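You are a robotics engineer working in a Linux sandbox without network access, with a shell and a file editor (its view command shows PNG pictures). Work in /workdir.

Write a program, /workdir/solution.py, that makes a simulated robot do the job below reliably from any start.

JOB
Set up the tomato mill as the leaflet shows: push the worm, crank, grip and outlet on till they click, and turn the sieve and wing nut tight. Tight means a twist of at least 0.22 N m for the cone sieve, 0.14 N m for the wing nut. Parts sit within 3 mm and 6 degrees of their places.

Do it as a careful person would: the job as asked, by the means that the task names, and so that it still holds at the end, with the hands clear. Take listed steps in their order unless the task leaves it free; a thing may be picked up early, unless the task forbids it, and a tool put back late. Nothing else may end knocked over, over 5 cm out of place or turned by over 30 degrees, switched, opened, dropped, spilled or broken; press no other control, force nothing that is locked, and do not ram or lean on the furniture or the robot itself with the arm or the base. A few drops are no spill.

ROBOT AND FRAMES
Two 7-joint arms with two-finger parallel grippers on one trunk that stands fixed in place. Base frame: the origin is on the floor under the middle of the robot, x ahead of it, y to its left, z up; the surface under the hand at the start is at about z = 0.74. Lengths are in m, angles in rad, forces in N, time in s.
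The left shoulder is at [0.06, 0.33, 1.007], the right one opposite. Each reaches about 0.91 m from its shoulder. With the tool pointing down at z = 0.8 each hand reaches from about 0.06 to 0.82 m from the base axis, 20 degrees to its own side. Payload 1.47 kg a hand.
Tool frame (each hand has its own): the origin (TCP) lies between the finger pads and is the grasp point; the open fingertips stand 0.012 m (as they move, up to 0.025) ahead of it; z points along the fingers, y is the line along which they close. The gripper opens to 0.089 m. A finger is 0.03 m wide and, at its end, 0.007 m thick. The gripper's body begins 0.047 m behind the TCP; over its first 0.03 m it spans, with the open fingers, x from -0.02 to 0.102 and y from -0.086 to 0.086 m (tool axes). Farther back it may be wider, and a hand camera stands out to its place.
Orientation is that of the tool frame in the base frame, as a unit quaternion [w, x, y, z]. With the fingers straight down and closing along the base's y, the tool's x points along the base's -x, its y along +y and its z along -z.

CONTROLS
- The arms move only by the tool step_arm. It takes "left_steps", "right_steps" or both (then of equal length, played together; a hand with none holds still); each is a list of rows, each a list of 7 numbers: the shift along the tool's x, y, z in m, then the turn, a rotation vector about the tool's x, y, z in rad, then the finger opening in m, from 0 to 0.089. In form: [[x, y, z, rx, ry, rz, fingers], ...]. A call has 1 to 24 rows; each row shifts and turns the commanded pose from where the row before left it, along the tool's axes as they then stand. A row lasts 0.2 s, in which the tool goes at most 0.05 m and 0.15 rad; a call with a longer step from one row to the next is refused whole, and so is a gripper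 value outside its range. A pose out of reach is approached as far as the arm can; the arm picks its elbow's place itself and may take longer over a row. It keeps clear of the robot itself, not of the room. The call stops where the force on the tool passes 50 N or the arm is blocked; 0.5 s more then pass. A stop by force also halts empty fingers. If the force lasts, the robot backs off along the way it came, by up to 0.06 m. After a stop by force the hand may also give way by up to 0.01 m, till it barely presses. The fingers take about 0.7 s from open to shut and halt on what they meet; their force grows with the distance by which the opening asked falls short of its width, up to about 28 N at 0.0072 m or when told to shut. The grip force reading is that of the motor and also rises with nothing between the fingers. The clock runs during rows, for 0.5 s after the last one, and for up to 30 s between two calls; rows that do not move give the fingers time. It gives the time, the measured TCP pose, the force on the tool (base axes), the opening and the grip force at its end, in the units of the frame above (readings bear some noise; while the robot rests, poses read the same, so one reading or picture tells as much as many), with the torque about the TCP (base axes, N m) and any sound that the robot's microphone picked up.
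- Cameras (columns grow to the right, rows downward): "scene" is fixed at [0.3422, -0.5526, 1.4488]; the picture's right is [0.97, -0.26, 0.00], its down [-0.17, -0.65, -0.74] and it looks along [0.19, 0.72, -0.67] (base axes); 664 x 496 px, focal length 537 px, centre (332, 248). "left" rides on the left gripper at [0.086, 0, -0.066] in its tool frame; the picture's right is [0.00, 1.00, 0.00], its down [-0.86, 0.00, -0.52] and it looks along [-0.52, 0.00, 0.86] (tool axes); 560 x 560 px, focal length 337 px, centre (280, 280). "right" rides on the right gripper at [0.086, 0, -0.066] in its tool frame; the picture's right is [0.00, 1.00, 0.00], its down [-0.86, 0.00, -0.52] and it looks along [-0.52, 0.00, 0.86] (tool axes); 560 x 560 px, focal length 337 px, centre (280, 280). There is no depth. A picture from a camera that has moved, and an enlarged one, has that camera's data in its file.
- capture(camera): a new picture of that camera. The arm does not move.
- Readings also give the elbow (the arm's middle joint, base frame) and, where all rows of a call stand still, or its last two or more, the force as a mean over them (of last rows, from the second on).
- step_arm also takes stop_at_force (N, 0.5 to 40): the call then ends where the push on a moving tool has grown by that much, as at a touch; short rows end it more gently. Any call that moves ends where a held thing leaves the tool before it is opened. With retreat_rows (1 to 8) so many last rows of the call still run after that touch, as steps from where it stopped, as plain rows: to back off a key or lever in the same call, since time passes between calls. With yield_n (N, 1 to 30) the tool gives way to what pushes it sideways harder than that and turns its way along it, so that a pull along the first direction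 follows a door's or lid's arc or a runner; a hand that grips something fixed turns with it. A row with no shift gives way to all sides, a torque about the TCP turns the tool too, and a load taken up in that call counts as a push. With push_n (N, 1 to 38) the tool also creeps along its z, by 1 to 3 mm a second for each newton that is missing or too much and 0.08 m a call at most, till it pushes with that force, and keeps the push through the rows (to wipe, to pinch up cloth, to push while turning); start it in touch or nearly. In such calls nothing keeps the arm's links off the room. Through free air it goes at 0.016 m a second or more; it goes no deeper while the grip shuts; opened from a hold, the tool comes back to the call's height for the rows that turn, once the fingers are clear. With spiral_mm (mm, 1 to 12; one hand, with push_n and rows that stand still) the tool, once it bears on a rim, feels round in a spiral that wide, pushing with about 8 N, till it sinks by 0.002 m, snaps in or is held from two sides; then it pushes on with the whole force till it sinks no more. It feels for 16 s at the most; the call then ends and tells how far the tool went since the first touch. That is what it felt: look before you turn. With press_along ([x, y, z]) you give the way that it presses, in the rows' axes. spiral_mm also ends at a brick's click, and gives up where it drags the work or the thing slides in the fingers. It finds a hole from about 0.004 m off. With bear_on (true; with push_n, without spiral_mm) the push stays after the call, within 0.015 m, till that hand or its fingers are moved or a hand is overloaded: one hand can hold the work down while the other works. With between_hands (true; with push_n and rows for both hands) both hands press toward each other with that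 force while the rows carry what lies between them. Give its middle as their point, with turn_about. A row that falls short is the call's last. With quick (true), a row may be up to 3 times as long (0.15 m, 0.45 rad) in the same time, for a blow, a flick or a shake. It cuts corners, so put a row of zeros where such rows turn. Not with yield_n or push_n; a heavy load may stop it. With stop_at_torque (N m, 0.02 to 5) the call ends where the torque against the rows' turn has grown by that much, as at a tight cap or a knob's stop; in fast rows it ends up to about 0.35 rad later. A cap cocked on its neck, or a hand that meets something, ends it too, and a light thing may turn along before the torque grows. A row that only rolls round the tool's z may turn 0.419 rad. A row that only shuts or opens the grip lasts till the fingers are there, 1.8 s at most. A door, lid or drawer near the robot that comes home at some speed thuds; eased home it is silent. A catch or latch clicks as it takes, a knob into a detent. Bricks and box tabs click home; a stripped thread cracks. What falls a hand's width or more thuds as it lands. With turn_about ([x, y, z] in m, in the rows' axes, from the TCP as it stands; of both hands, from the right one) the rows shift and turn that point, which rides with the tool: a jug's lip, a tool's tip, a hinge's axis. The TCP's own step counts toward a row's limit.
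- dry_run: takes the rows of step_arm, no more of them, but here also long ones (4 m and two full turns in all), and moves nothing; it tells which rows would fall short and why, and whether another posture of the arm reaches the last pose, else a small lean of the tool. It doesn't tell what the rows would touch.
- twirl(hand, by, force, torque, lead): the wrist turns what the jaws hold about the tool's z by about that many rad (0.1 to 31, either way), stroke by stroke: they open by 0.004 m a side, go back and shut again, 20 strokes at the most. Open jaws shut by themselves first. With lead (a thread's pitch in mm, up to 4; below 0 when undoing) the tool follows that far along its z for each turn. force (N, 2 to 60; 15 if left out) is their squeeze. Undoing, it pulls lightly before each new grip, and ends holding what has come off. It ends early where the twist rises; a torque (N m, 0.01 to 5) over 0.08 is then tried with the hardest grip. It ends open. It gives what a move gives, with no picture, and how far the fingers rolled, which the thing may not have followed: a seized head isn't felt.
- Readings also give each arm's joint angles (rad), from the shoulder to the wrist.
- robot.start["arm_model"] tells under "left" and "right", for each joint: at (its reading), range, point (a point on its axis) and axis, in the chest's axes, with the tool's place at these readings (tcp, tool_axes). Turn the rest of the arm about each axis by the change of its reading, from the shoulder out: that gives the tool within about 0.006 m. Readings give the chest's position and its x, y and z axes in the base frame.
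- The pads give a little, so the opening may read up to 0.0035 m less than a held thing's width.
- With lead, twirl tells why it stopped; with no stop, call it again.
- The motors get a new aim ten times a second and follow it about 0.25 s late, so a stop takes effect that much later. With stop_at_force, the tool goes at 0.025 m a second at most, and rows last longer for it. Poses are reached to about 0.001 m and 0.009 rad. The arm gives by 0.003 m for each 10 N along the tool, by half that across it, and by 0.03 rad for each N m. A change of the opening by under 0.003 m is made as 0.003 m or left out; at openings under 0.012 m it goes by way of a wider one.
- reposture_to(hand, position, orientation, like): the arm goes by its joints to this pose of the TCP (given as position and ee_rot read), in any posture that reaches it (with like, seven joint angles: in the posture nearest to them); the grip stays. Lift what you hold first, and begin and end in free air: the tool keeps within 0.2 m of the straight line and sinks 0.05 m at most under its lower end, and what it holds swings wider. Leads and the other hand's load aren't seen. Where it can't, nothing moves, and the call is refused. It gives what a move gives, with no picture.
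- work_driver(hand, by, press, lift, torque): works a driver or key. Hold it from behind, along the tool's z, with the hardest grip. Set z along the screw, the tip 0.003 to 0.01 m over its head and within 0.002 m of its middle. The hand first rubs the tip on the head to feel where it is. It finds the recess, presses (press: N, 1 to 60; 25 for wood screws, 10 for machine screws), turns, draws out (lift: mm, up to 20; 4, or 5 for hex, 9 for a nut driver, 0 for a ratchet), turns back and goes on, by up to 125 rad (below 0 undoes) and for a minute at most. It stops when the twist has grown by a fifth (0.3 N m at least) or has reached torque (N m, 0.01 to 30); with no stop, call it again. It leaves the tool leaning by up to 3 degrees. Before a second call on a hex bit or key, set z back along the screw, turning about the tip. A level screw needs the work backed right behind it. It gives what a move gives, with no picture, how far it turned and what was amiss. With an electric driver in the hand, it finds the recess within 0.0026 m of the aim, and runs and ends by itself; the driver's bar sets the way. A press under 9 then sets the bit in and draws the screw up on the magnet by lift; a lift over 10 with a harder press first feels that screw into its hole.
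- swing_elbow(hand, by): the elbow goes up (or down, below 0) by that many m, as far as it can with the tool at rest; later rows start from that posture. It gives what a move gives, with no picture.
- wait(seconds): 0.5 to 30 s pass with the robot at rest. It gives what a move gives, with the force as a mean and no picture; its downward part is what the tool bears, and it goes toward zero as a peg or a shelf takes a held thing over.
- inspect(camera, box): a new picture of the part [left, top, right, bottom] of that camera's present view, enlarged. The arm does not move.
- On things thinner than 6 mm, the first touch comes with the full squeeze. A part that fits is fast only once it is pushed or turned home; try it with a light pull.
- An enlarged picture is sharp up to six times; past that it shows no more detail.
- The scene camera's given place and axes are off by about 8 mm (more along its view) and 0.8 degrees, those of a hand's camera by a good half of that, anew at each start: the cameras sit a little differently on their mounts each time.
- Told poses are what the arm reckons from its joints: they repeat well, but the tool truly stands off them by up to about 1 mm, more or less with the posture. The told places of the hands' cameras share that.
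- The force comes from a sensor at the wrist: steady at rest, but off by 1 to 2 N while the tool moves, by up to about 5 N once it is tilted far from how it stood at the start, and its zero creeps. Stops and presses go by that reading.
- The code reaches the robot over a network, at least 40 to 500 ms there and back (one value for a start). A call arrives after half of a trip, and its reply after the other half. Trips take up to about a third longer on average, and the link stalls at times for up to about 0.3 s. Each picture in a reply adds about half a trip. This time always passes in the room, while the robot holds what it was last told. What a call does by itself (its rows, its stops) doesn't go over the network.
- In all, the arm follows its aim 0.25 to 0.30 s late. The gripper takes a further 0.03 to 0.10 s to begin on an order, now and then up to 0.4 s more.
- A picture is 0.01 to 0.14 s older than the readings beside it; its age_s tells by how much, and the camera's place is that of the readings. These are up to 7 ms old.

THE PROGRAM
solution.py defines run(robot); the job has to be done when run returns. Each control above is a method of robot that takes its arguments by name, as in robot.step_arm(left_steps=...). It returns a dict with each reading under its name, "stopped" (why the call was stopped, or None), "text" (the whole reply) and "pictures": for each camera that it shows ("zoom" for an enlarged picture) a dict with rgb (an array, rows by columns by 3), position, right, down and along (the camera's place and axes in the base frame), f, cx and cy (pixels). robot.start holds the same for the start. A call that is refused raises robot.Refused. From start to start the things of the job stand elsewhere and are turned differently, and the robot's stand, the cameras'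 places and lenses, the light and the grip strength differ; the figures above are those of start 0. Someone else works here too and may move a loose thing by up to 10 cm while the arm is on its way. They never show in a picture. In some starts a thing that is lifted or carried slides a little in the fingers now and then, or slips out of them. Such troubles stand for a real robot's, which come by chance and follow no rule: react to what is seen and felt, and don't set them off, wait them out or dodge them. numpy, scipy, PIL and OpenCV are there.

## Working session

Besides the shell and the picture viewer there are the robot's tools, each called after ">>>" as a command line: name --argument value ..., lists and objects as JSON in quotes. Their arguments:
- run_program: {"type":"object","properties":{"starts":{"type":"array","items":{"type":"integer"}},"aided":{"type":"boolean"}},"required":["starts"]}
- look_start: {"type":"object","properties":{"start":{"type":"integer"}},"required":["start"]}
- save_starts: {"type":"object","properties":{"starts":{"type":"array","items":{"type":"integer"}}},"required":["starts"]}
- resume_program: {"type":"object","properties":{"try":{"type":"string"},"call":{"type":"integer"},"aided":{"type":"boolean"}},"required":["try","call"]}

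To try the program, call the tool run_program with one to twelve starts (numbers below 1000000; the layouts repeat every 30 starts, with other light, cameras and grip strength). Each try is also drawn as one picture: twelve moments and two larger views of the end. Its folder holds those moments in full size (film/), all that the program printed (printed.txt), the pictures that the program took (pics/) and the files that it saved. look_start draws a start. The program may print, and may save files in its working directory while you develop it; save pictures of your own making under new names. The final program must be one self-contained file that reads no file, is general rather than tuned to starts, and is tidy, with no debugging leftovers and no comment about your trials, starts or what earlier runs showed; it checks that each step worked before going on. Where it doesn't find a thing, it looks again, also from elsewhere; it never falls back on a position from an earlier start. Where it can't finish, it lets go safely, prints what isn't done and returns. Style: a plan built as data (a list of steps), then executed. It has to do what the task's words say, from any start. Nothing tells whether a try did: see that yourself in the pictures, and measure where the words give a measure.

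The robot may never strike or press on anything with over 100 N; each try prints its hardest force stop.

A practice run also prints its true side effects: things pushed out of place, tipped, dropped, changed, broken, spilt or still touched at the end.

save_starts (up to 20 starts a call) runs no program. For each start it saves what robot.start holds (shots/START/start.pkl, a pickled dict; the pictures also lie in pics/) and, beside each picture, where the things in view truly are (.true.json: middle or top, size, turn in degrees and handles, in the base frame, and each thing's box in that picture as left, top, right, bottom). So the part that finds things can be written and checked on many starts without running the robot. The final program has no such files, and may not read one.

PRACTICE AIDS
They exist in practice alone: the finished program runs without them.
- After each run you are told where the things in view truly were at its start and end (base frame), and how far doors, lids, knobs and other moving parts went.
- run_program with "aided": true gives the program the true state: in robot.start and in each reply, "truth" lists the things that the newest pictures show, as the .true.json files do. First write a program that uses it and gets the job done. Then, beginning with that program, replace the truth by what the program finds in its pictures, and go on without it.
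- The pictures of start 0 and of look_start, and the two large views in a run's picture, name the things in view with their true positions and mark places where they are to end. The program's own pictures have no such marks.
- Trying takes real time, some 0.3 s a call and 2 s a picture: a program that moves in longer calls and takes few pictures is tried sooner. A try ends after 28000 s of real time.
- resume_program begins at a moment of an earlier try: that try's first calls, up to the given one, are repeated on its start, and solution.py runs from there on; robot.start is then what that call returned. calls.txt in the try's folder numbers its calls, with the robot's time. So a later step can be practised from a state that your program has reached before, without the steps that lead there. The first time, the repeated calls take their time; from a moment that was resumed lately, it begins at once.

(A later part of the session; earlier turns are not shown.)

```bash
cd /workdir; cat src/00_head.py src/10_frames.py src/40_chain.py src/42_body.py src/44_room.py
```

```text
"""Sets up the tomato mill in the order of its leaflet."""
import contextlib
import functools
import itertools
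import re
from dataclasses import dataclass, replace

import cv2
import numpy as np
from scipy import ndimage
from scipy.sparse.csgraph import dijkstra
from scipy.spatial import cKDTree
from scipy.spatial.distance import cdist
from scipy.spatial.transform import Rotation

# ---------------------------------------------------------------- frames

X, Y, Z = np.eye(3)
MM = 0.001
TABLE = 0.74
HANDS = ("left", "right")


def by_score(entry):
    return entry[0]


def unit(v):
    v = np.asarray(v, float)
    return v / np.maximum(np.linalg.norm(v, axis=-1, keepdims=True), 1e-12)


def pose(position=(0, 0, 0), rotation=np.eye(3)):
    T = np.eye(4)
    T[:3, :3], T[:3, 3] = rotation, position
    return T


def shift(x=0.0, y=0.0, z=0.0):
    return pose((x, y, z))


def turn(vector):
    return pose(rotation=cv2.Rodrigues(np.array(vector, float))[0])


def aimed(position, z, x):
    """The pose whose z axis is z and whose x axis lies nearest to x."""
    z = unit(z)
    y = unit(np.cross(z, x))
    return pose(position, np.column_stack([np.cross(y, z), y, z]))


def inverse(T):
    return pose(-T[:3, :3].T @ T[:3, 3], T[:3, :3].T)


def apply(T, points):
    return np.asarray(points, float) @ T[:3, :3].T + T[:3, 3]


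def twist(six):
    """The pose made of a shift (first three numbers) and a rotation vector."""
    return pose(six[:3]) @ turn(six[3:])


def untwist(T):
    return np.r_[T[:3, 3], Rotation.from_matrix(T[:3, :3]).as_rotvec()]


def apart(A, B):
    """Distance and angle between two poses."""
    step = untwist(inverse(A) @ B)
    return np.linalg.norm(step[:3]), np.linalg.norm(step[3:])


def between(A, B, step, angle):
    """Poses on the straight way from A (left out) to B."""
    distance, turned = apart(A, B)
    count = int(max(1, np.ceil(distance / step), np.ceil(turned / angle)))
    whole = untwist(inverse(A) @ B)
    return [A @ twist(whole * k / count) for k in range(1, count + 1)]


def angle_of(a, b):
    return np.arccos(np.clip(unit(a) @ unit(b), -1, 1))


# ---------------------------------------------------------------- kinematics

class Chain:
    """One arm's kinematics, worked out for many postures at a time."""

    def __init__(self, model, chest):
        self.zero = np.array(model["at"])
        self.low, self.high = np.array(model["range"]).T
        self.points = apply(chest, model["point"])
        self.axes = unit(model["axis"]) @ chest[:3, :3].T
        self.tool = chest @ aimed(model["tcp"], model["tool_axes"][2], model["tool_axes"][0])
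        self.cross = np.array([np.cross(np.eye(3), axis) for axis in self.axes])

    def links(self, q):
        """How each link has moved from the model's posture: postures by 7 by 4 by 4."""
        angle = (np.atleast_2d(q) - self.zero)[:, :, None, None]
        R = np.eye(3) + np.sin(angle) * self.cross + (1 - np.cos(angle)) * (self.cross @ self.cross)
        T = np.zeros(R.shape[:2] + (4, 4))
        T[..., :3, :3], T[..., 3, 3] = R, 1
        T[..., :3, 3] = self.points - (R @ self.points[:, :, None])[..., 0]
        for joint in range(1, 7):
            T[:, joint] = T[:, joint - 1] @ T[:, joint]
        return T

    def tcp(self, q):
        return self.links(q)[:, 6] @ self.tool

    def jacobian(self, q):
        T = self.links(q)
        tool = T[:, 6] @ self.tool
        axes = (T[..., :3, :3] @ self.axes[:, :, None])[..., 0]
        points = (T[..., :3, :3] @ self.points[:, :, None])[..., 0] + T[..., :3, 3]
        columns = np.concatenate([np.cross(axes, tool[:, None, :3, 3] - points), 0.3 * axes], 2)
        return tool, columns.transpose(0, 2, 1)

    def solve(self, goal, q, rounds):
        """Draws postures toward their goals with the least motion; tells which got there."""
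        q = np.array(np.atleast_2d(q), float)
        for left in range(rounds, -1, -1):
            tool, J = self.jacobian(q)
            spin = np.cross(tool[:, :3, :3], goal[..., :3, :3], axis=-2).sum(-1) / 2
            error = np.concatenate([goal[..., :3, 3] - tool[:, :3, 3], 0.3 * spin], 1)
            size = np.linalg.norm(error, axis=1)
            if not left or (size < 1e-5).all():
                return q, (size < 5e-4) & ((tool * goal)[:, :3, :3].sum((1, 2)) > 2)
            damping = (1e-6 + 0.05 * size ** 2)[:, None, None] * np.eye(6)
            Jt = J.transpose(0, 2, 1)
            step = (Jt @ np.linalg.solve(J @ Jt + damping, error[..., None]))[..., 0]
            q += step / np.maximum(1, np.abs(step).max(1, keepdims=True) / 0.6)

    def slack(self, q):
        """How far the postures are from the nearest end of a joint's range."""
        return np.minimum(q - self.low, self.high - q).min(-1)


# The left arm as strings of balls: link, then (x, y, z, radius) in mm from the shoulder with all joints
# at zero. The right arm is its mirror image.
ARM_BALLS = (
    (0, ((0, 0, -220, 56), (0, 0, 0, 56))),
    (1, ((0, -70, 0, 52), (0, -92, 85, 40), (0, -5, 185, 52))),
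    (2, ((0, 0, 205, 50), (52, 0, 293, 54))),
    (3, ((52, 40, 293, 48), (52, 88, 293, 48), (-25, 90, 370, 44), (-25, 0, 385, 46), (-25, 0, 470, 43))),
    (4, ((-25, 8, 490, 42), (-25, 88, 560, 30), (-25, 78, 635, 42))),
    (5, ((-25, 40, 635, 42), (-25, 0, 635, 44), (-101, 0, 632, 48), (-101, 0, 725, 39))),
)
WRIST = (0, 0, -0.26, 0.06)     # one ball round it, in the tool's frame
TRUNK = (-0.11, 0), 0.06        # the upright column that the robot keeps its arms out of, and its radius


def beads(knots):
    """Balls in m, strung closely through the given (x, y, z, radius) knots in mm."""
    knots = np.array(knots, float)
    runs = [np.linspace(a, b, int(np.linalg.norm((b - a)[:3]) / min(a[3], b[3])) + 1, endpoint=False)
            for a, b in zip(knots, knots[1:])]
    return np.concatenate(runs + [knots[-1:]]) * MM


@functools.lru_cache(maxsize=None)
def hand_balls(gap):
    """The gripper at an opening, with its camera, as balls in the tool's frame."""
    y, z = gap / 2 / MM, fingertip(gap) / MM
    knee = np.interp(gap, (0, 0.04, OPEN), (45, 62, 80)), np.interp(gap, (0, 0.04, OPEN), (-46, -52, -70))
    strings = [((33, 0, -115, 7), (81, 0, -83, 7)), ((86, 0, -82, 21),)]
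    for s in (1, -1):
        strings += [((x, s * (y + 3.5), z - 4, 4.2), (x, s * (y + 3.5), z - 38, 4.2)) for x in (-12, 12)]
        strings += [((-8, s * (y + 3.5), z - 4, 4), (8, s * (y + 3.5), z - 4, 4)),
                    ((0, s * (y + 7.5), z - 15, 7.5), (0, s * (y + 7.5), z - 40, 7.5)),
                    ((-7, s * (y + 12), z - 48, 10), (7, s * (y + 12), z - 48, 10)),
                    ((-12, s * (y + 11), z - 67, 9), (12, s * (y + 11), z - 67, 9)),
                    ((0, s * (y + 14), z - 52, 11), (0, s * knee[0], knee[1], 11), (0, s * 40, -90, 11)),
                    ((0, s * 32, -67, 24), (0, s * 24, -100, 32), (0, s * 16, -135, 36)),
                    ((0, s * 10, -67, 23),), ((0, s * 42, -160, 14),),
                    ((-40, s * 9, -89, 15), (-40, s * 9, -107, 15))]
    return np.concatenate([beads(knots) for knots in strings])


def spread_out(T, points):
    """The points carried by each of many poses."""
    return points @ np.swapaxes(T[..., :3, :3], -1, -2) + T[..., None, :3, 3]


def crowding(clearance, ample):
    """The cost of a clearance: none when it is ample, endless when nothing is left of it."""
    return np.where(clearance > 0, np.maximum(1 - clearance / ample, 0) ** 2, np.inf)


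class Arm(Chain):
    """An arm with its bulk, and a stock of postures over the counter from which to solve for others."""

    def __init__(self, hand, model, chest):
        super().__init__(model, chest)
        mirror = (1, 1 if hand == "left" else -1, 1)
        upright = self.links(np.zeros(7))[0]
        balls = [(link, apply(inverse(upright[link]), self.points[0] + ball[:3] * mirror), ball[3])
                 for link, knots in ARM_BALLS for ball in beads(knots)]
        self.outer = slice(sum(link == 0 for link, _, _ in balls) + 1, len(balls))
        balls += [(6, apply(self.tool, ball[:3]), ball[3]) for ball in hand_balls(OPEN) if ball[3] > 0.02]
        self.link, self.centres, self.radii = (np.array(column) for column in zip(*balls))
        self.pairs = np.nonzero(self.link[:, None] + 3 <= self.link)
        q = np.random.default_rng(0).uniform((-2.6, -1.7, -2.6, 0.3, -2.4, -0.6, 0), (2.6, 1.7, 2.6, 2.9, 2.4, 2.8, 0),
                                             (60000, 7))
        tool = self.tcp(q)
        x, y, z = tool[:, :3, 3].T
        useful = (x > 0.1) & (abs(y) < 0.8) & (z > TABLE - 0.05) & (z < TABLE + 0.5) & (tool[:, 2, 2] < 0.3)
        self.stock, self.stock_tools = q[useful], tool[useful]
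        self.index = cKDTree(self.key(self.stock_tools))

    @staticmethod
    def key(tool):
        return np.concatenate([tool[:, :3, 3] - 0.2 * tool[:, :3, 2], 0.25 * tool[:, :3, 2]], 1)

    def postures(self, goals, each=12):
        """Postures that reach the goals, and the number of the goal for each."""
        near = self.index.query(self.key(goals), each)[1].ravel()
        goal = np.repeat(np.arange(len(goals)), each)
        q, tool = self.stock[near], self.stock_tools[near]
        roll = np.arctan2(*[(tool[:, :3, k] * goals[goal, :3, 0]).sum(1) for k in (1, 0)])
        q[:, 6] = roll * np.sign(self.axes[6] @ self.tool[:3, 2])
        q, reached = self.solve(goals[goal], q, 8)
        backwards = np.cos(q[:, 0]) + np.cos(q[:, 2]) < 0
        q[backwards, :3] = q[backwards, :3] * (1, -1, 1) + (np.pi, 0, np.pi)
        q[:, ::2] = (q[:, ::2] + np.pi) % (2 * np.pi) - np.pi
        good = reached & (self.slack(q) > 0.1)
        return q[good], goal[good]

    def bulk(self, q):
        """The centres of the arm's balls in each posture."""
        T = self.links(q)[:, self.link]
        return (T[..., :3, :3] @ self.centres[:, :, None])[..., 0] + T[..., :3, 3]

    def clearance(self, q, room):
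        """How far each posture's links are from the room and from each other."""
        centres = self.bulk(q)
        first, second = self.pairs
        own = np.linalg.norm(centres[:, first] - centres[:, second], axis=2) - self.radii[first] - self.radii[second]
        trunk = np.linalg.norm(centres[..., :2] - TRUNK[0], axis=2) - self.radii - TRUNK[1]
        outside = room.clearance(centres[:, self.outer], self.radii[self.outer]) - 0.005
        return np.c_[own, trunk, outside].min(1)

    def strain(self, q):
        """The cost of postures near a joint's end or near a stretched or folded arm."""
        J = self.jacobian(q)[1]
        agility = np.sqrt(np.maximum(np.linalg.eigvalsh(J @ J.transpose(0, 2, 1))[:, 0], 0))
        return crowding(self.slack(q) - 0.1, 0.35) + 2 * crowding(agility - 0.03, 0.06)


# ---------------------------------------------------------------- keeping clear

# What stands round the bolted mill, as boxes in mm in its frame.
SURROUNDINGS = MM * np.array([
    [(-2000, 480, -900), (2000, 900, 2000)],    # side wall
    [(390, -2000, -900), (900, 2000, 2000)],    # back wall
    [(-130, -350, -130), (100, -250, -105)],    # foot of the stave rack
    [(-121, -328, -130), (75, -260, -12)],      # its staves
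    [(-260, -900, -130), (-160, -234, -95)],    # small parts of the grape press
    [(-125, -900, -130), (140, -410, -30)],     # its tray
    [(-30, -600, -130), (60, -500, 200)],       # its spindle
    [(115, -900, -130), (330, -290, 140)],      # its leaflet
])
WORKTOP = MM * np.array([(-305, -240), (200, 470)])
FAR = 0.04


def bounds(points):
    return np.float32([points.min(0), points.max(0)])


class Room:
    """What one arm must keep clear of: counter, surroundings, things as (shape, pose), and balls."""

    def __init__(self, mill, floor, things, balls=()):
        self.mill, self.floor, self.balls = mill, floor, balls
        self.boxes = np.float32(SURROUNDINGS + mill[:3, 3])
        self.things = [(shape, inverse(T), bounds(apply(T, shape.corners))) for shape, T in things]

    def clearance(self, centres, radii, counter=True):
        """The least clearance in each row of balls, up to FAR. Large balls stand for rougher shapes."""
        radii = np.broadcast_to(np.float32(radii + 0.2 * np.maximum(radii - 0.008, 0)), centres.shape[:-1]).ravel()
        points = centres.reshape(-1, 3)
        columns = np.ascontiguousarray(points.T, np.float32)
        free = np.minimum(columns[2] - radii - (self.floor if counter else 0), FAR)

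        def outside(box):
            return np.sqrt(sum(np.maximum(np.maximum(low - column, column - high), 0) ** 2
                               for column, low, high in zip(columns, *box))) - radii

        for box in self.boxes:
            free = np.minimum(free, outside(box))
        for shape, to_shape, box in self.things:
            near = np.flatnonzero(outside(box) < free)
            free[near] = np.minimum(free[near], shape.distance(apply(to_shape, points[near])) - radii[near])
        if len(self.balls):
            near = np.flatnonzero(outside(bounds(self.balls[:, :3])) - 0.08 < free)
            distance = (cdist(points[near], self.balls[:, :3]) - self.balls[:, 3]).min(1)
            free[near] = np.minimum(free[near], distance - radii[near] - 0.015)
        return free.reshape(centres.shape[:-1]).min(-1, initial=FAR)

    def apart_from_things(self, balls):
        return min((shape.distance(apply(to_shape, balls[:, :3])) - balls[:, 3]).min()
                   for shape, to_shape, _ in self.things)

    def around(self, poses, balls, counter=True):
        """The clearance of balls carried by each pose."""
        return self.clearance(spread_out(poses, balls[:, :3]), balls[:, 3], counter)


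def follow(arm, room, ways, now):
    """For each way (a row of tool poses) the cost of the best posture in which to begin it, and that posture."""
    costs, best = np.full(len(ways), np.inf), np.zeros((len(ways), 7))
    if not len(ways):
        return costs, best
    first, way = arm.postures(ways[:, 0])
    habit = 0.03 * ((first - now) ** 2) @ (0.5, 1, 0.5, 1, 1, 1, 0.3) + 0.02 * first ** 2 @ (1, 3, 1, 0, 2, 0, 0)
    q, worst = first, np.zeros(len(first))
    for k in range(ways.shape[1]):
        q, reached = arm.solve(ways[way, k], q, 4)
        worst = np.maximum(worst, arm.strain(q) + 2 * crowding(arm.clearance(q, room), 0.035))
        alive = reached & np.isfinite(worst)
        first, way, habit, q, worst = (values[alive] for values in (first, way, habit, q, worst))
    order = np.argsort(-(habit + worst))
    costs[way[order]], best[way[order]] = (habit + worst)[order], first[order]
    return costs, best


def shortest(lengths):
    """The length and the nodes of the shortest path from node 0 to node 1."""
    reached, before = dijkstra(lengths, indices=1, return_predecessors=True)
    path = [0]
    while before[path[-1]] >= 0:
        path.append(before[path[-1]])
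    return reached[0], path


def route(arm, room, start, goal, balls, laden, rng):
    """Postures through which the joints can go straight from start to goal; None if there are none.

    The balls ride with the tool. A laden hand stays low and over the counter where it can.
    """
    ends = np.array([start, goal])
    end_tools = arm.tcp(ends)

    def clearance(q):
        return np.stack([arm.clearance(q, room) + 0.01, room.around(arm.tcp(q), balls)], 1)

    at_ends = np.minimum(clearance(ends) - 0.001, 0.7 * clearance(ends))

    def free(q):
        away = np.linalg.norm(q[:, None] - ends, axis=2)[..., None]
        return (clearance(q) > np.minimum(ample, (at_ends + ample * np.maximum(away - 0.1, 0)).min(1))).all(1)

    def toll(q):
        x, _, z = (arm.tcp(q)[:, :3, 3] - room.mill[:3, 3]).T
        risk = 20 * np.maximum(WORKTOP[0, 0] + 0.05 - x, 0) + 6 * np.maximum(z - 0.05, 0)
        return np.mean(risk if laden else 6 * np.maximum(0.05 - z, 0))

    def search(nodes, neighbours):
        """The best path found over the nodes. Only the legs of paths that promise most are tried."""
        nodes = np.concatenate([ends, nodes])
        lengths = np.linalg.norm((nodes[:, None] - nodes) * (0.7, 1, 0.7, 1, 0.7, 0.7, 0.3), axis=2) + 0.3
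        far = np.argsort(np.argsort(lengths)) > neighbours
        lengths[far & far.T] = np.inf
        proven = np.full_like(lengths, np.inf)
        for tried in range(2 * len(nodes) + 30):
            hope, path = shortest(lengths)
            cost, safe_path = shortest(proven)
            if cost <= hope * (1.001 + (tried / 50) ** 2):
                break
            a, b = next(leg for leg in zip(path, path[1:]) if not np.isfinite(proven[leg]))
            q = np.linspace(nodes[a], nodes[b], int(lengths[a, b] / 0.04))[1:-1]
            clear = free(q[::5]).all() and free(q).all()
            length = lengths[a, b] * (1 + toll(q)) if clear else np.inf
            lengths[a, b] = lengths[b, a] = proven[a, b] = proven[b, a] = length
        return nodes[safe_path[1:]] if np.isfinite(cost) else None

    exits = np.repeat(ends, 3, 0)
    outward = unit([way for tool in end_tools for way in (Z, -tool[:3, 2], Z - X)])
    for _ in range(5):
        tools = arm.tcp(exits[-6:])
        tools[:, :3, 3] += 0.055 * outward
        exits = np.concatenate([exits, arm.solve(tools, exits[-6:], 4)[0]])
    for count, neighbours, ample in ((40, 100, 0.02), (150, 10, 0.015), (400, 10, 0.01), (800, 12, 0.005)):
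        base = rng.choice([0, 1, 0.5, 0.3, 0.7], count, p=[0.3, 0.3, 0.2, 0.1, 0.1])[:, None] * (goal - start) + start
        size = rng.uniform(0.2, min(1 + count / 150, 2.5), (count, 1))
        tools = arm.tcp(base)
        tools[:, :3, 3] += size * (rng.normal((-0.03, 0, 0.1), 0.07, (count, 3)) - 0.05 * tools[:, :3, 2])
        nodes = arm.solve(tools, base, 6)[0] + size * rng.normal(0, 0.07 + count / 8000, (count, 7))
        nodes = np.concatenate([exits[6:], nodes])
        path = search(nodes[(arm.slack(nodes) > 0.15) & np.isfinite(arm.strain(nodes)) & free(nodes)], neighbours)
        if path is not None:
            shorter = search(path[:-1], len(path)) if len(path) > 2 else None
            return path if shorter is None else shorter
    return None
```

```bash
cd /workdir; cat src/46_grasps.py src/50_rig.py src/55_bench.py
```

```text
# ---------------------------------------------------------------- grasps

@dataclass(eq=False)
class Grasp:
    tool: np.ndarray    # the tool's pose in the part's frame
    width: float        # what the fingers read when they hold it
    opening: float      # how wide they are when they come and go
    cost: float = 0.0
    doubt: float = 0.006    # by how much the fingers may read otherwise


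def pinches(width, low, high, tilts, floor=-1000, past=None, frame=np.eye(4), spare=16, cost=0.0):
    """Grasps that close along a frame's y on its z axis between low and high (mm).

    The tool leans from that axis by each of the tilts (degrees), with its camera on either side. The
    fingers stay above floor, and reach no farther than past beyond the axis.
    """
    tip = fingertip(width * MM) / MM
    pad = np.array([(x, 0, tip - z) for x in np.linspace(-14, 14, 15) for z in np.linspace(1.5, 22.5, 15)])
    corners = np.array([(x, 0, tip - z) for x in (-12, 12) for z in (4, 36)])
    grasps = []
    for tilt in np.radians(tilts):
        T = turn(Y * (np.pi + tilt))
        spots = apply(T, pad)
        rise = max((low + high) / 2 - spots[:, 2].mean(), floor + 4 - apply(T, corners)[:, 2].min())
        touching = spots[(spots[:, 2] + rise > low) & (spots[:, 2] + rise < high)]
        aside = -touching[:, 0].mean()
        if past is not None:
            aside = max(aside, 4 - past - apply(T, corners)[:, 0].min())
        T = frame @ shift(aside * MM, 0, rise * MM) @ T
        grasps += [Grasp(T @ turn(Z * roll), width * MM, (width + spare) * MM, cost) for roll in (0, np.pi)]
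    return grasps


def presses(top, gap, tilts):
    """Poses in which the corners of the fingers, gap apart, touch a part's end at the height top (mm)."""
    grasps = []
    for tilt in np.radians(tilts):
        T = turn(Y * (np.pi + tilt))
        corner = apply(T, (-0.012, 0, fingertip(gap * MM) - 0.00455))
        T = pose(Z * (top + 4) * MM - corner) @ T
        grasps += [Grasp(T @ turn(Z * roll), gap * MM, gap * MM, 0.2 * tilt) for roll in (0, np.pi)]
    return grasps


def rim(x, y, outward):
    """The frame for pinching a wall that stands at (x, y) in mm."""
    return aimed((x * MM, y * MM, 0), Z, np.cross(outward, Z))


def upended(length):
    """The frame that stands on the far end of a part of that length (mm)."""
    return aimed(length * MM * Z, -Z, X)


def endwise(length, radius):
    """Grasps that close on the two ends of a lying part."""
    return pinches(length, -radius, radius, degrees(-50, 50, 25), floor=2 - radius,
                   frame=aimed(length / 2 * MM * Z, X, Y))


def tugs(part, T):
    """Rough grasps from all sides on a part that rests at T; it turns as the fingers shut."""
    grasps = []
    for yaw, floor in itertools.product(np.radians(degrees(0, 345)), (2, 9)):
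        level = turn(Z * (yaw + np.arctan2(T[1, 2], T[0, 2])))
        low, high = bounds(apply(inverse(level) @ T, part.shape.corners))
        _, width, height = (high - low) / MM
        frame = inverse(T) @ level @ shift(*(low + high)[:2] / 2, TABLE)
        for past, cost in ((None, 0.0), (9, 1.0)) if width < 78 and height > floor + 6 else ():
            grasps += pinches(round(width), floor, height, (0, 15, 30, 45, 60, 70, 78), floor, past, frame,
                              spare=10, cost=cost + (width + floor) / 30)
    return [replace(grasp, doubt=grasp.width) for grasp in grasps]


def degrees(first, last, step=15):
    return np.arange(first, last + 1, step)


GRASPS = {
    WORM: pinches(40, 97, 127, [90], past=12),
    BUSH: pinches(28, 0, 10, degrees(0, 50, 10), floor=1.8),
    CRANK: [grasp for side in (Y, -Y) for camera, cost in ((1, 0.0), (0, 1.5))     # the camera should see the hub
            for grasp in pinches(8, 35, 60, degrees(45, 135), past=10, frame=aimed(0.012 * Z, X, side),
                                 cost=cost)[camera::2]] + pinches(25, 0, 20, degrees(-90, 30), floor=2),
    NUT: pinches(20, 0, 14, degrees(-50, 50, 10), floor=3),
    GRIP: pinches(25, 31, 51, (0, 15)) + pinches(25, 31, 51, (20, 30, 45, 60, 70, 75, 82, 90), past=10.3),
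    SIEVE: pinches(43, 30, 55, (50, 60, 75, 90, 105), floor=30),
    OUTLET: pinches(42, 20, 38, degrees(0, 135)),
    HOPPER: pinches(6.5, 58, 76, degrees(-30, 30), floor=59, frame=rim(0, 59, Y)),
    PUSHER: pinches(28, 91, 107, degrees(0, 90)) + pinches(28, 91, 107, degrees(45, 90), past=11.5, cost=0.1),
    DISH: [grasp for frame in (rim(40, 19, X), rim(40, -19, X), rim(0, 55, Y))
           for grasp in pinches(4, 14, 36, degrees(-45, 45), floor=10, frame=frame)]
    + [grasp for side in (1, -1) for grasp in pinches(4, 14, 36, (37 * side, 60 * side), floor=15,
                                                      frame=rim(40, -17 * side, X), spare=12)],
    CUP: pinches(56, 30, 46, degrees(0, 75)) + pinches(10, 28, 46, (-20, 0, 20), frame=rim(0, 23, Y), cost=0.7),
}
# Further grasps with which to get a part out of a corner, or to set it up after a fall.
RIGHTING = {
    WORM: pinches(40, 97, 127, (70, 110, 130), past=12) + pinches(12, 25, 55, (90, 120), past=12),
    BUSH: [grasp for frame in (np.eye(4), upended(10))
           for grasp in pinches(28, 0, 10, (40, 50), floor=1.8, past=12.3, frame=frame, spare=10)] + endwise(10, 14),
    CRANK: pinches(25, 4.5, 19.5, degrees(-45, 90, 45), floor=6, frame=shift(0.09)),
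    NUT: pinches(42, 11, 23, (0, 25, 40, 50, 65, 90), floor=2, past=8.3, frame=turn(Z * np.pi / 2), spare=12)
    + pinches(42, 2, 14, (45, 65), past=8.3, frame=turn(Z * np.pi / 2) @ upended(25), spare=12),
    GRIP: pinches(25, 6, 26, degrees(30, 75), floor=2, past=10.3, frame=upended(57), spare=10) + endwise(57, 11),
    SIEVE: pinches(43, 30, 55, (30, 120)) + pinches(32, 80, 105, degrees(0, 120, 30), past=12),
    OUTLET: pinches(37, 18, 38, degrees(0, 60), floor=15, past=16, frame=upended(38)) + endwise(38, 19),
    HOPPER: pinches(34.4, 63, 76, (45, 60, 70, 80), floor=62, past=12, frame=upended(76)),
    PUSHER: pinches(28, 91, 107, (105, 120, 135), past=11.5) + pinches(38, 22, 40, degrees(30, 150, 30), past=15),
    DISH: [],
    CUP: pinches(53, 22, 46, degrees(0, 75), floor=20, frame=upended(46)) + endwise(46, 26),
}
SHIFTING = {part: GRASPS[part] + [replace(grasp, cost=1.0) for grasp in RIGHTING[part]] for part in PARTS}
# For parts that are on the mill: grasps to lead them on, poses to press them home, grasps to turn them.
LEADING = {**GRASPS, WORM: pinches(38.5, 155, 185, [90], past=12),
           CRANK: pinches(25, 0, 20, (*degrees(-90, -30), 30), floor=2)}
PRESSING = {WORM: presses(233, 0, (35, 50, 65)), CRANK: presses(20, 11, (35, 45, 55, 70)),
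            GRIP: presses(57, 0, (75, 85)), OUTLET: presses(38, 31, (50, 65, 80))}
TURNING = {NUT: pinches(20, 6, 24, degrees(45, 60, 5), floor=2, spare=36),
           SIEVE: pinches(59.4, 0, 12, (60, 75, 90), floor=0, past=14, spare=12)}


def spins(part, count=24):
    """The moves about its own axis that leave a part as it was."""
    count = part.sides or count
    return np.array([turn(Z * 2 * np.pi * k / count) for k in range(count)])


# ---------------------------------------------------------------- the robot

class Setback(Exception):
    """Something did not go as planned; the step may be tried again."""


class Rig:
    """The robot's controls in terms of poses, with the newest readings."""

    def __init__(self, robot):
        self.robot, self.readings = robot, dict(robot.start)
        chest = pose(robot.start["chest position"], np.array(robot.start["chest axes"]).T)
        self.arms = {hand: Arm(hand, robot.start["arm_model"][hand], chest) for hand in HANDS}
        self.eyes = {hand: Eye(robot.start["pictures"][hand]) for hand in HANDS}
        self.asked = dict.fromkeys(HANDS, OPEN)
        self.trim = dict.fromkeys(HANDS, np.eye(4))
        self.idle = dict.fromkeys(HANDS, np.zeros(3))
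        self.clicked = False    # whether the last sound of a push fit was one that took

    def call(self, control, **arguments):
        try:
            reply = getattr(self.robot, control)(**arguments)
        except self.robot.Refused as refusal:
            raise Setback(f"{control} was refused: {refusal}") from None
        self.readings.update(reply)
        for sound in re.findall("snap|click|pop", str(reply.get("heard"))):
            self.clicked = sound != "pop"
        return reply

    def joints(self, hand):
        return np.array(self.readings[hand + "_joint angles"])

    def gap(self, hand):
        return round(float(np.clip(self.readings[hand + "_finger_gap"], 0, OPEN)), 4)

    def force(self, hand):
        return np.array(self.readings[hand + "_contact_force"])

    def torque(self, hand):
        return np.array(self.readings[hand + "_wrist_torque"])

    def told(self, hand):
        rotation = Rotation.from_quat(np.roll(self.readings[hand + "_ee_rot"], -1)).as_matrix()
        return pose(self.readings[hand + "_position"], rotation)

    def tool(self, hand):
        return self.trim[hand] @ self.told(hand)

    def rest(self):
        """Lets the arms come to rest in free air, and notes what their sensors read there."""
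        self.call("wait", seconds=0.5)
        self.idle = {hand: self.force(hand) for hand in HANDS}

    def rows(self, hand, steps, **options):
        rows = [[*map(float, step), float(self.asked[hand])] for step in steps]
        return self.call("step_arm", **{hand + "_steps": rows}, **options)

    def glide(self, hand, *goals, pace=0.02, spin=0.1, **options):
        """Moves the tool straight through the goals, by pace (m) and spin (rad) a row at most."""
        poses = [self.tool(hand)]
        for goal in goals:
            poses += between(poses[-1], goal, pace, spin)
        steps = [untwist(inverse(a) @ b) for a, b in zip(poses, poses[1:])]
        for first in range(0, len(steps), 24):
            reply = self.rows(hand, steps[first:first + 24], **options)
            if reply["stopped"]:
                break
        return reply

    def arrive(self, hand, goal, **options):
        """Glides to a goal in free air, and makes up for what the arm falls short."""
        for _ in range(3):
            distance, angle = apart(self.tool(hand), goal)
            if distance < 1.1 * MM and angle < 0.012 or self.glide(hand, goal, **options)["stopped"]:
                break

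    def bearing(self, hand, direction, force):
        """The options with which rows bear along a direction with a force."""
        return dict(push_n=float(np.clip(force - self.idle[hand] @ direction, 1, 38)),
                    press_along=(direction @ self.tool(hand)[:3, :3]).tolist())

    def push(self, hand, direction, force, rows, **options):
        return self.rows(hand, [np.zeros(6)] * rows, **self.bearing(hand, direction, force), **options)

    def twisting(self, hand, T):
        """The torque on the tool about the z axis of a pose."""
        return (self.torque(hand) + np.cross(self.tool(hand)[:3, 3] - T[:3, 3], self.force(hand))) @ T[:3, 2]

    def grip(self, hand, opening):
        self.asked[hand] = min(max(opening, 0.0), OPEN)
        return self.rows(hand, [np.zeros(6)])

    def give_way(self, hand):
        """Backs a hand away from whatever presses on it."""
        push = self.force(hand) - self.idle[hand]
        if np.linalg.norm(push) > 4:
            self.glide(hand, pose(unit(push) * 0.008) @ self.tool(hand), pace=0.004)

    def leg(self, hand, q, room, balls):
        """Goes straight by the joints to a posture in one move; gives None if that is too far for one.

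        The tool sways on long legs, so they have to be short where the balls that ride with it pass near
        things. The tightest legs, and short ones that the robot refuses, are felt along row by row.
        """
        now = self.joints(hand)
        tools = self.arms[hand].tcp(np.linspace(now, q, 21))
        places = tools[:, :3, 3]
        bend = np.linalg.norm(places - np.linspace(places[0], places[-1], 21), axis=1).max()
        dip, span = places[[0, -1], 2].min() - places[:, 2].min(), np.abs(q - now).max()
        swayed = tools[2:-2, None] @ np.array([turn(axis * min(0.16 * span, 0.3)) for axis in (X, Y, -X, -Y)])
        clearance = room.around(swayed, np.vstack([balls, WRIST]) if span > 0.4 else balls).min()
        if bend < 0.15 and dip < 0.035 and clearance > (0.014 if span > 0.4 else 0.006):
            quaternion = np.roll(Rotation.from_matrix(tools[-1, :3, :3]).as_quat(), 1)
            with contextlib.suppress(Setback):
                return self.call("reposture_to", hand=hand, position=(places[-1] - self.eyes[hand].offset).tolist(),
                                 orientation=quaternion.tolist(), like=q.tolist())
        return None if span > 0.15 else self.glide(hand, *tools[10::10], pace=0.005, spin=0.04, stop_at_force=8)

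    def swing(self, hand, q, room, balls):
        """Goes straight by the joints to a posture, in as few legs as will do."""
        for _ in range(50):
            now = self.joints(hand)
            for share in 0.5 ** np.arange(8):
                reply = self.leg(hand, now + share * (q - now), room, balls)
                if reply:
                    break
            if reply["stopped"]:
                self.give_way(hand)
                raise Setback(f"the {hand} arm stopped on its way: {reply['stopped']}")
            if share == 1:
                return
        raise Setback(f"the {hand} arm does not come into the posture that it needs")

    def picture(self, hand, point=None, radius=None):
        """The hand camera's whole view, or the part of it round a point; None if the point is out of view."""
        eye = self.eyes[hand]
        if point is None:
            picture = self.call("capture", camera=hand)["pictures"][hand]
        else:
            x, y, z = apply(inverse(self.tool(hand) @ eye.mount), point)
            middle = np.array([x, y]) / max(z, 0.01) * eye.f + eye.centre
            half = int(np.clip(radius / max(z, 0.01) * eye.f, eye.size / 12, eye.size / 2))
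            if (np.abs(middle - eye.size / 2) > (eye.size + half) / 2).any():
                return None
            left, top = np.clip(middle - half, 0, eye.size - 2 * half).astype(int).tolist()
            reply = self.call("inspect", camera=hand, box=[left, top, left + 2 * half, top + 2 * half])
            picture = reply["pictures"]["zoom"]
        view = View(picture, eye, self.gap(hand))
        self.trim[hand] = view.tool @ inverse(self.told(hand))
        return view


# ---------------------------------------------------------------- the bench: what stands where

def other(hand):
    return HANDS[1 - HANDS.index(hand)]


def load_balls(part, T=np.eye(4)):
    """A part as small balls, in the frame in which T gives its pose."""
    points = apply(T, part.shape.skin[::len(part.shape.skin) // 250 + 1])
    return np.c_[points, np.full(len(points), 0.002)]


def swept(poses, balls):
    """The balls as each of the poses carries them, in one list."""
    return np.c_[spread_out(poses, balls[:, :3]).reshape(-1, 3), np.tile(balls[:, 3], len(poses))]


def viewpoints(target, distance, azimuths, elevations):
    """Camera poses that look at the target from the given directions (degrees), rolled every way."""
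    poses = []
    for azimuth, elevation in np.radians(list(itertools.product(azimuths, elevations))):
        out = np.array([np.cos(azimuth) * np.cos(elevation), np.sin(azimuth) * np.cos(elevation), np.sin(elevation)])
        level = aimed(target + distance * out, -out, (-np.sin(azimuth), np.cos(azimuth), 0))
        poses += [level @ turn(Z * roll) for roll in np.radians(degrees(0, 330, 30))]
    return np.array(poses)


class Bench:
    """Knows where the mill and its parts are, and moves the arms among them."""

    def __init__(self, rig):
        self.rig = rig
        self.mill = None
        self.floor = TABLE + 0.12   # the arms stay above this until the parts are found
        self.fixtures = []          # (shape, pose) of the mill, the leaflet and the worm's rest
        self.poses = {}             # of the parts that no hand holds
        self.held = {}              # for a hand, its part and the part's pose in the tool's frame
        self.taken_from = {}        # for a part, its pose when it was last picked up
        self.spun = {}              # and how its grasp was then turned about its axis
        self.mounted = []           # the parts that are on the mill or in their places
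        self.latest = None          # the hand and the grasp that were last used
        self.blamed = []            # those that were last used before each setback of the present step
        self.rng = np.random.default_rng(1)
        self.homes = {}             # for a hand, the posture in which it waits

    def things(self, *but):
        return self.fixtures + [(part.shape, T) for part, T in self.poses.items() if part not in but]

    def loose(self, *but):
        return [part for part in self.poses if part not in self.mounted and part not in but]

    def carried(self, hand):
        """The hand with its load, as balls in the tool's frame."""
        balls = hand_balls(self.rig.gap(hand))
        return np.concatenate([balls, load_balls(*self.held[hand])]) if hand in self.held else balls

    def room(self, things, beside=None, posture=None):
        """The room with the given things in it, and with the arm named by beside, as it is or in a posture."""
        if beside is None:
            return Room(self.mill, self.floor, things)
        arm, q = self.rig.arms[beside], self.rig.joints(beside) if posture is None else posture
        balls = np.concatenate([np.c_[arm.bulk(q)[0], arm.radii], swept(arm.tcp(q), self.carried(beside)[::2])])
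        return Room(self.mill, self.floor, things, balls)

    def travel(self, hand, q, make_way=True):
        """Takes an arm to a posture. The other arm is parked first if it is in the way."""
        rig, arm = self.rig, self.rig.arms[hand]
        if np.abs(rig.joints(hand) - q).max() < 0.03:
            return
        if make_way and self.in_the_way(hand, np.linspace(rig.joints(hand), q, 8)[1:]):
            self.park(other(hand))
        room, balls = self.room(self.things(), other(hand)), self.carried(hand)
        path = route(arm, room, rig.joints(hand), q, balls, hand in self.held, self.rng)
        if path is None:
            raise Setback(f"the {hand} arm finds no free way")
        for posture in path:
            rig.swing(hand, posture, room, balls)
        rig.rest()

    def in_the_way(self, hand, q):
        """Whether the other arm is near this one in any of the postures."""
        arm, second = self.rig.arms[hand], self.rig.arms[other(hand)]
        bulk = np.concatenate([*arm.bulk(q), arm.tcp(q)[:, :3, 3]])
        beside = np.concatenate([*second.bulk(self.rig.joints(other(hand))), [self.rig.tool(other(hand))[:3, 3]]])
        return cdist(bulk, beside).min() < 0.2

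    def home(self, hand):
        """The posture in which an arm waits at its side and overlooks the counter."""
        if hand not in self.homes:
            y = self.mill[1, 3] + (0.34 if hand == "left" else -0.36)
            x = min(0.3, self.mill[0, 3] - 0.25)
            middle = apply(self.mill, (-0.08, 0.2 if hand == "left" else 0, -AXIS_HEIGHT))
            cameras = [aimed((x, y, z), middle - (x, y, z), X) @ turn(Z * roll)
                       for z in (1.17, 1.22) for roll in np.radians(degrees(0, 330, 30))]
            self.homes[hand] = self.handiest(hand, np.array(cameras) @ inverse(CAMERA), 0.0, self.room(self.fixtures))
        return self.homes[hand]

    def park(self, hand):
        if apart(self.rig.tool(hand), self.rig.arms[hand].tcp(self.home(hand))[0])[0] > 0.02:
            self.travel(hand, self.home(hand), make_way=False)

    def handiest(self, hand, tools, costs, room):
        """The posture for the handiest of the tool poses."""
        costs = costs + crowding(room.around(tools, self.carried(hand)) - 0.015, 0.025)
        fitting = np.isfinite(costs)
        reach, q = follow(self.rig.arms[hand], room, tools[fitting, None], self.rig.joints(hand))
        if not np.isfinite(reach).any():
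            raise Setback(f"the {hand} hand cannot get where it is needed")
        return q[np.argmin(costs[fitting] + reach)]

    def look_from(self, hand, cameras, costs=0.0):
        tools = cameras @ inverse(self.rig.eyes[hand].mount)
        self.travel(hand, self.handiest(hand, tools, costs, self.room(self.things())))
```

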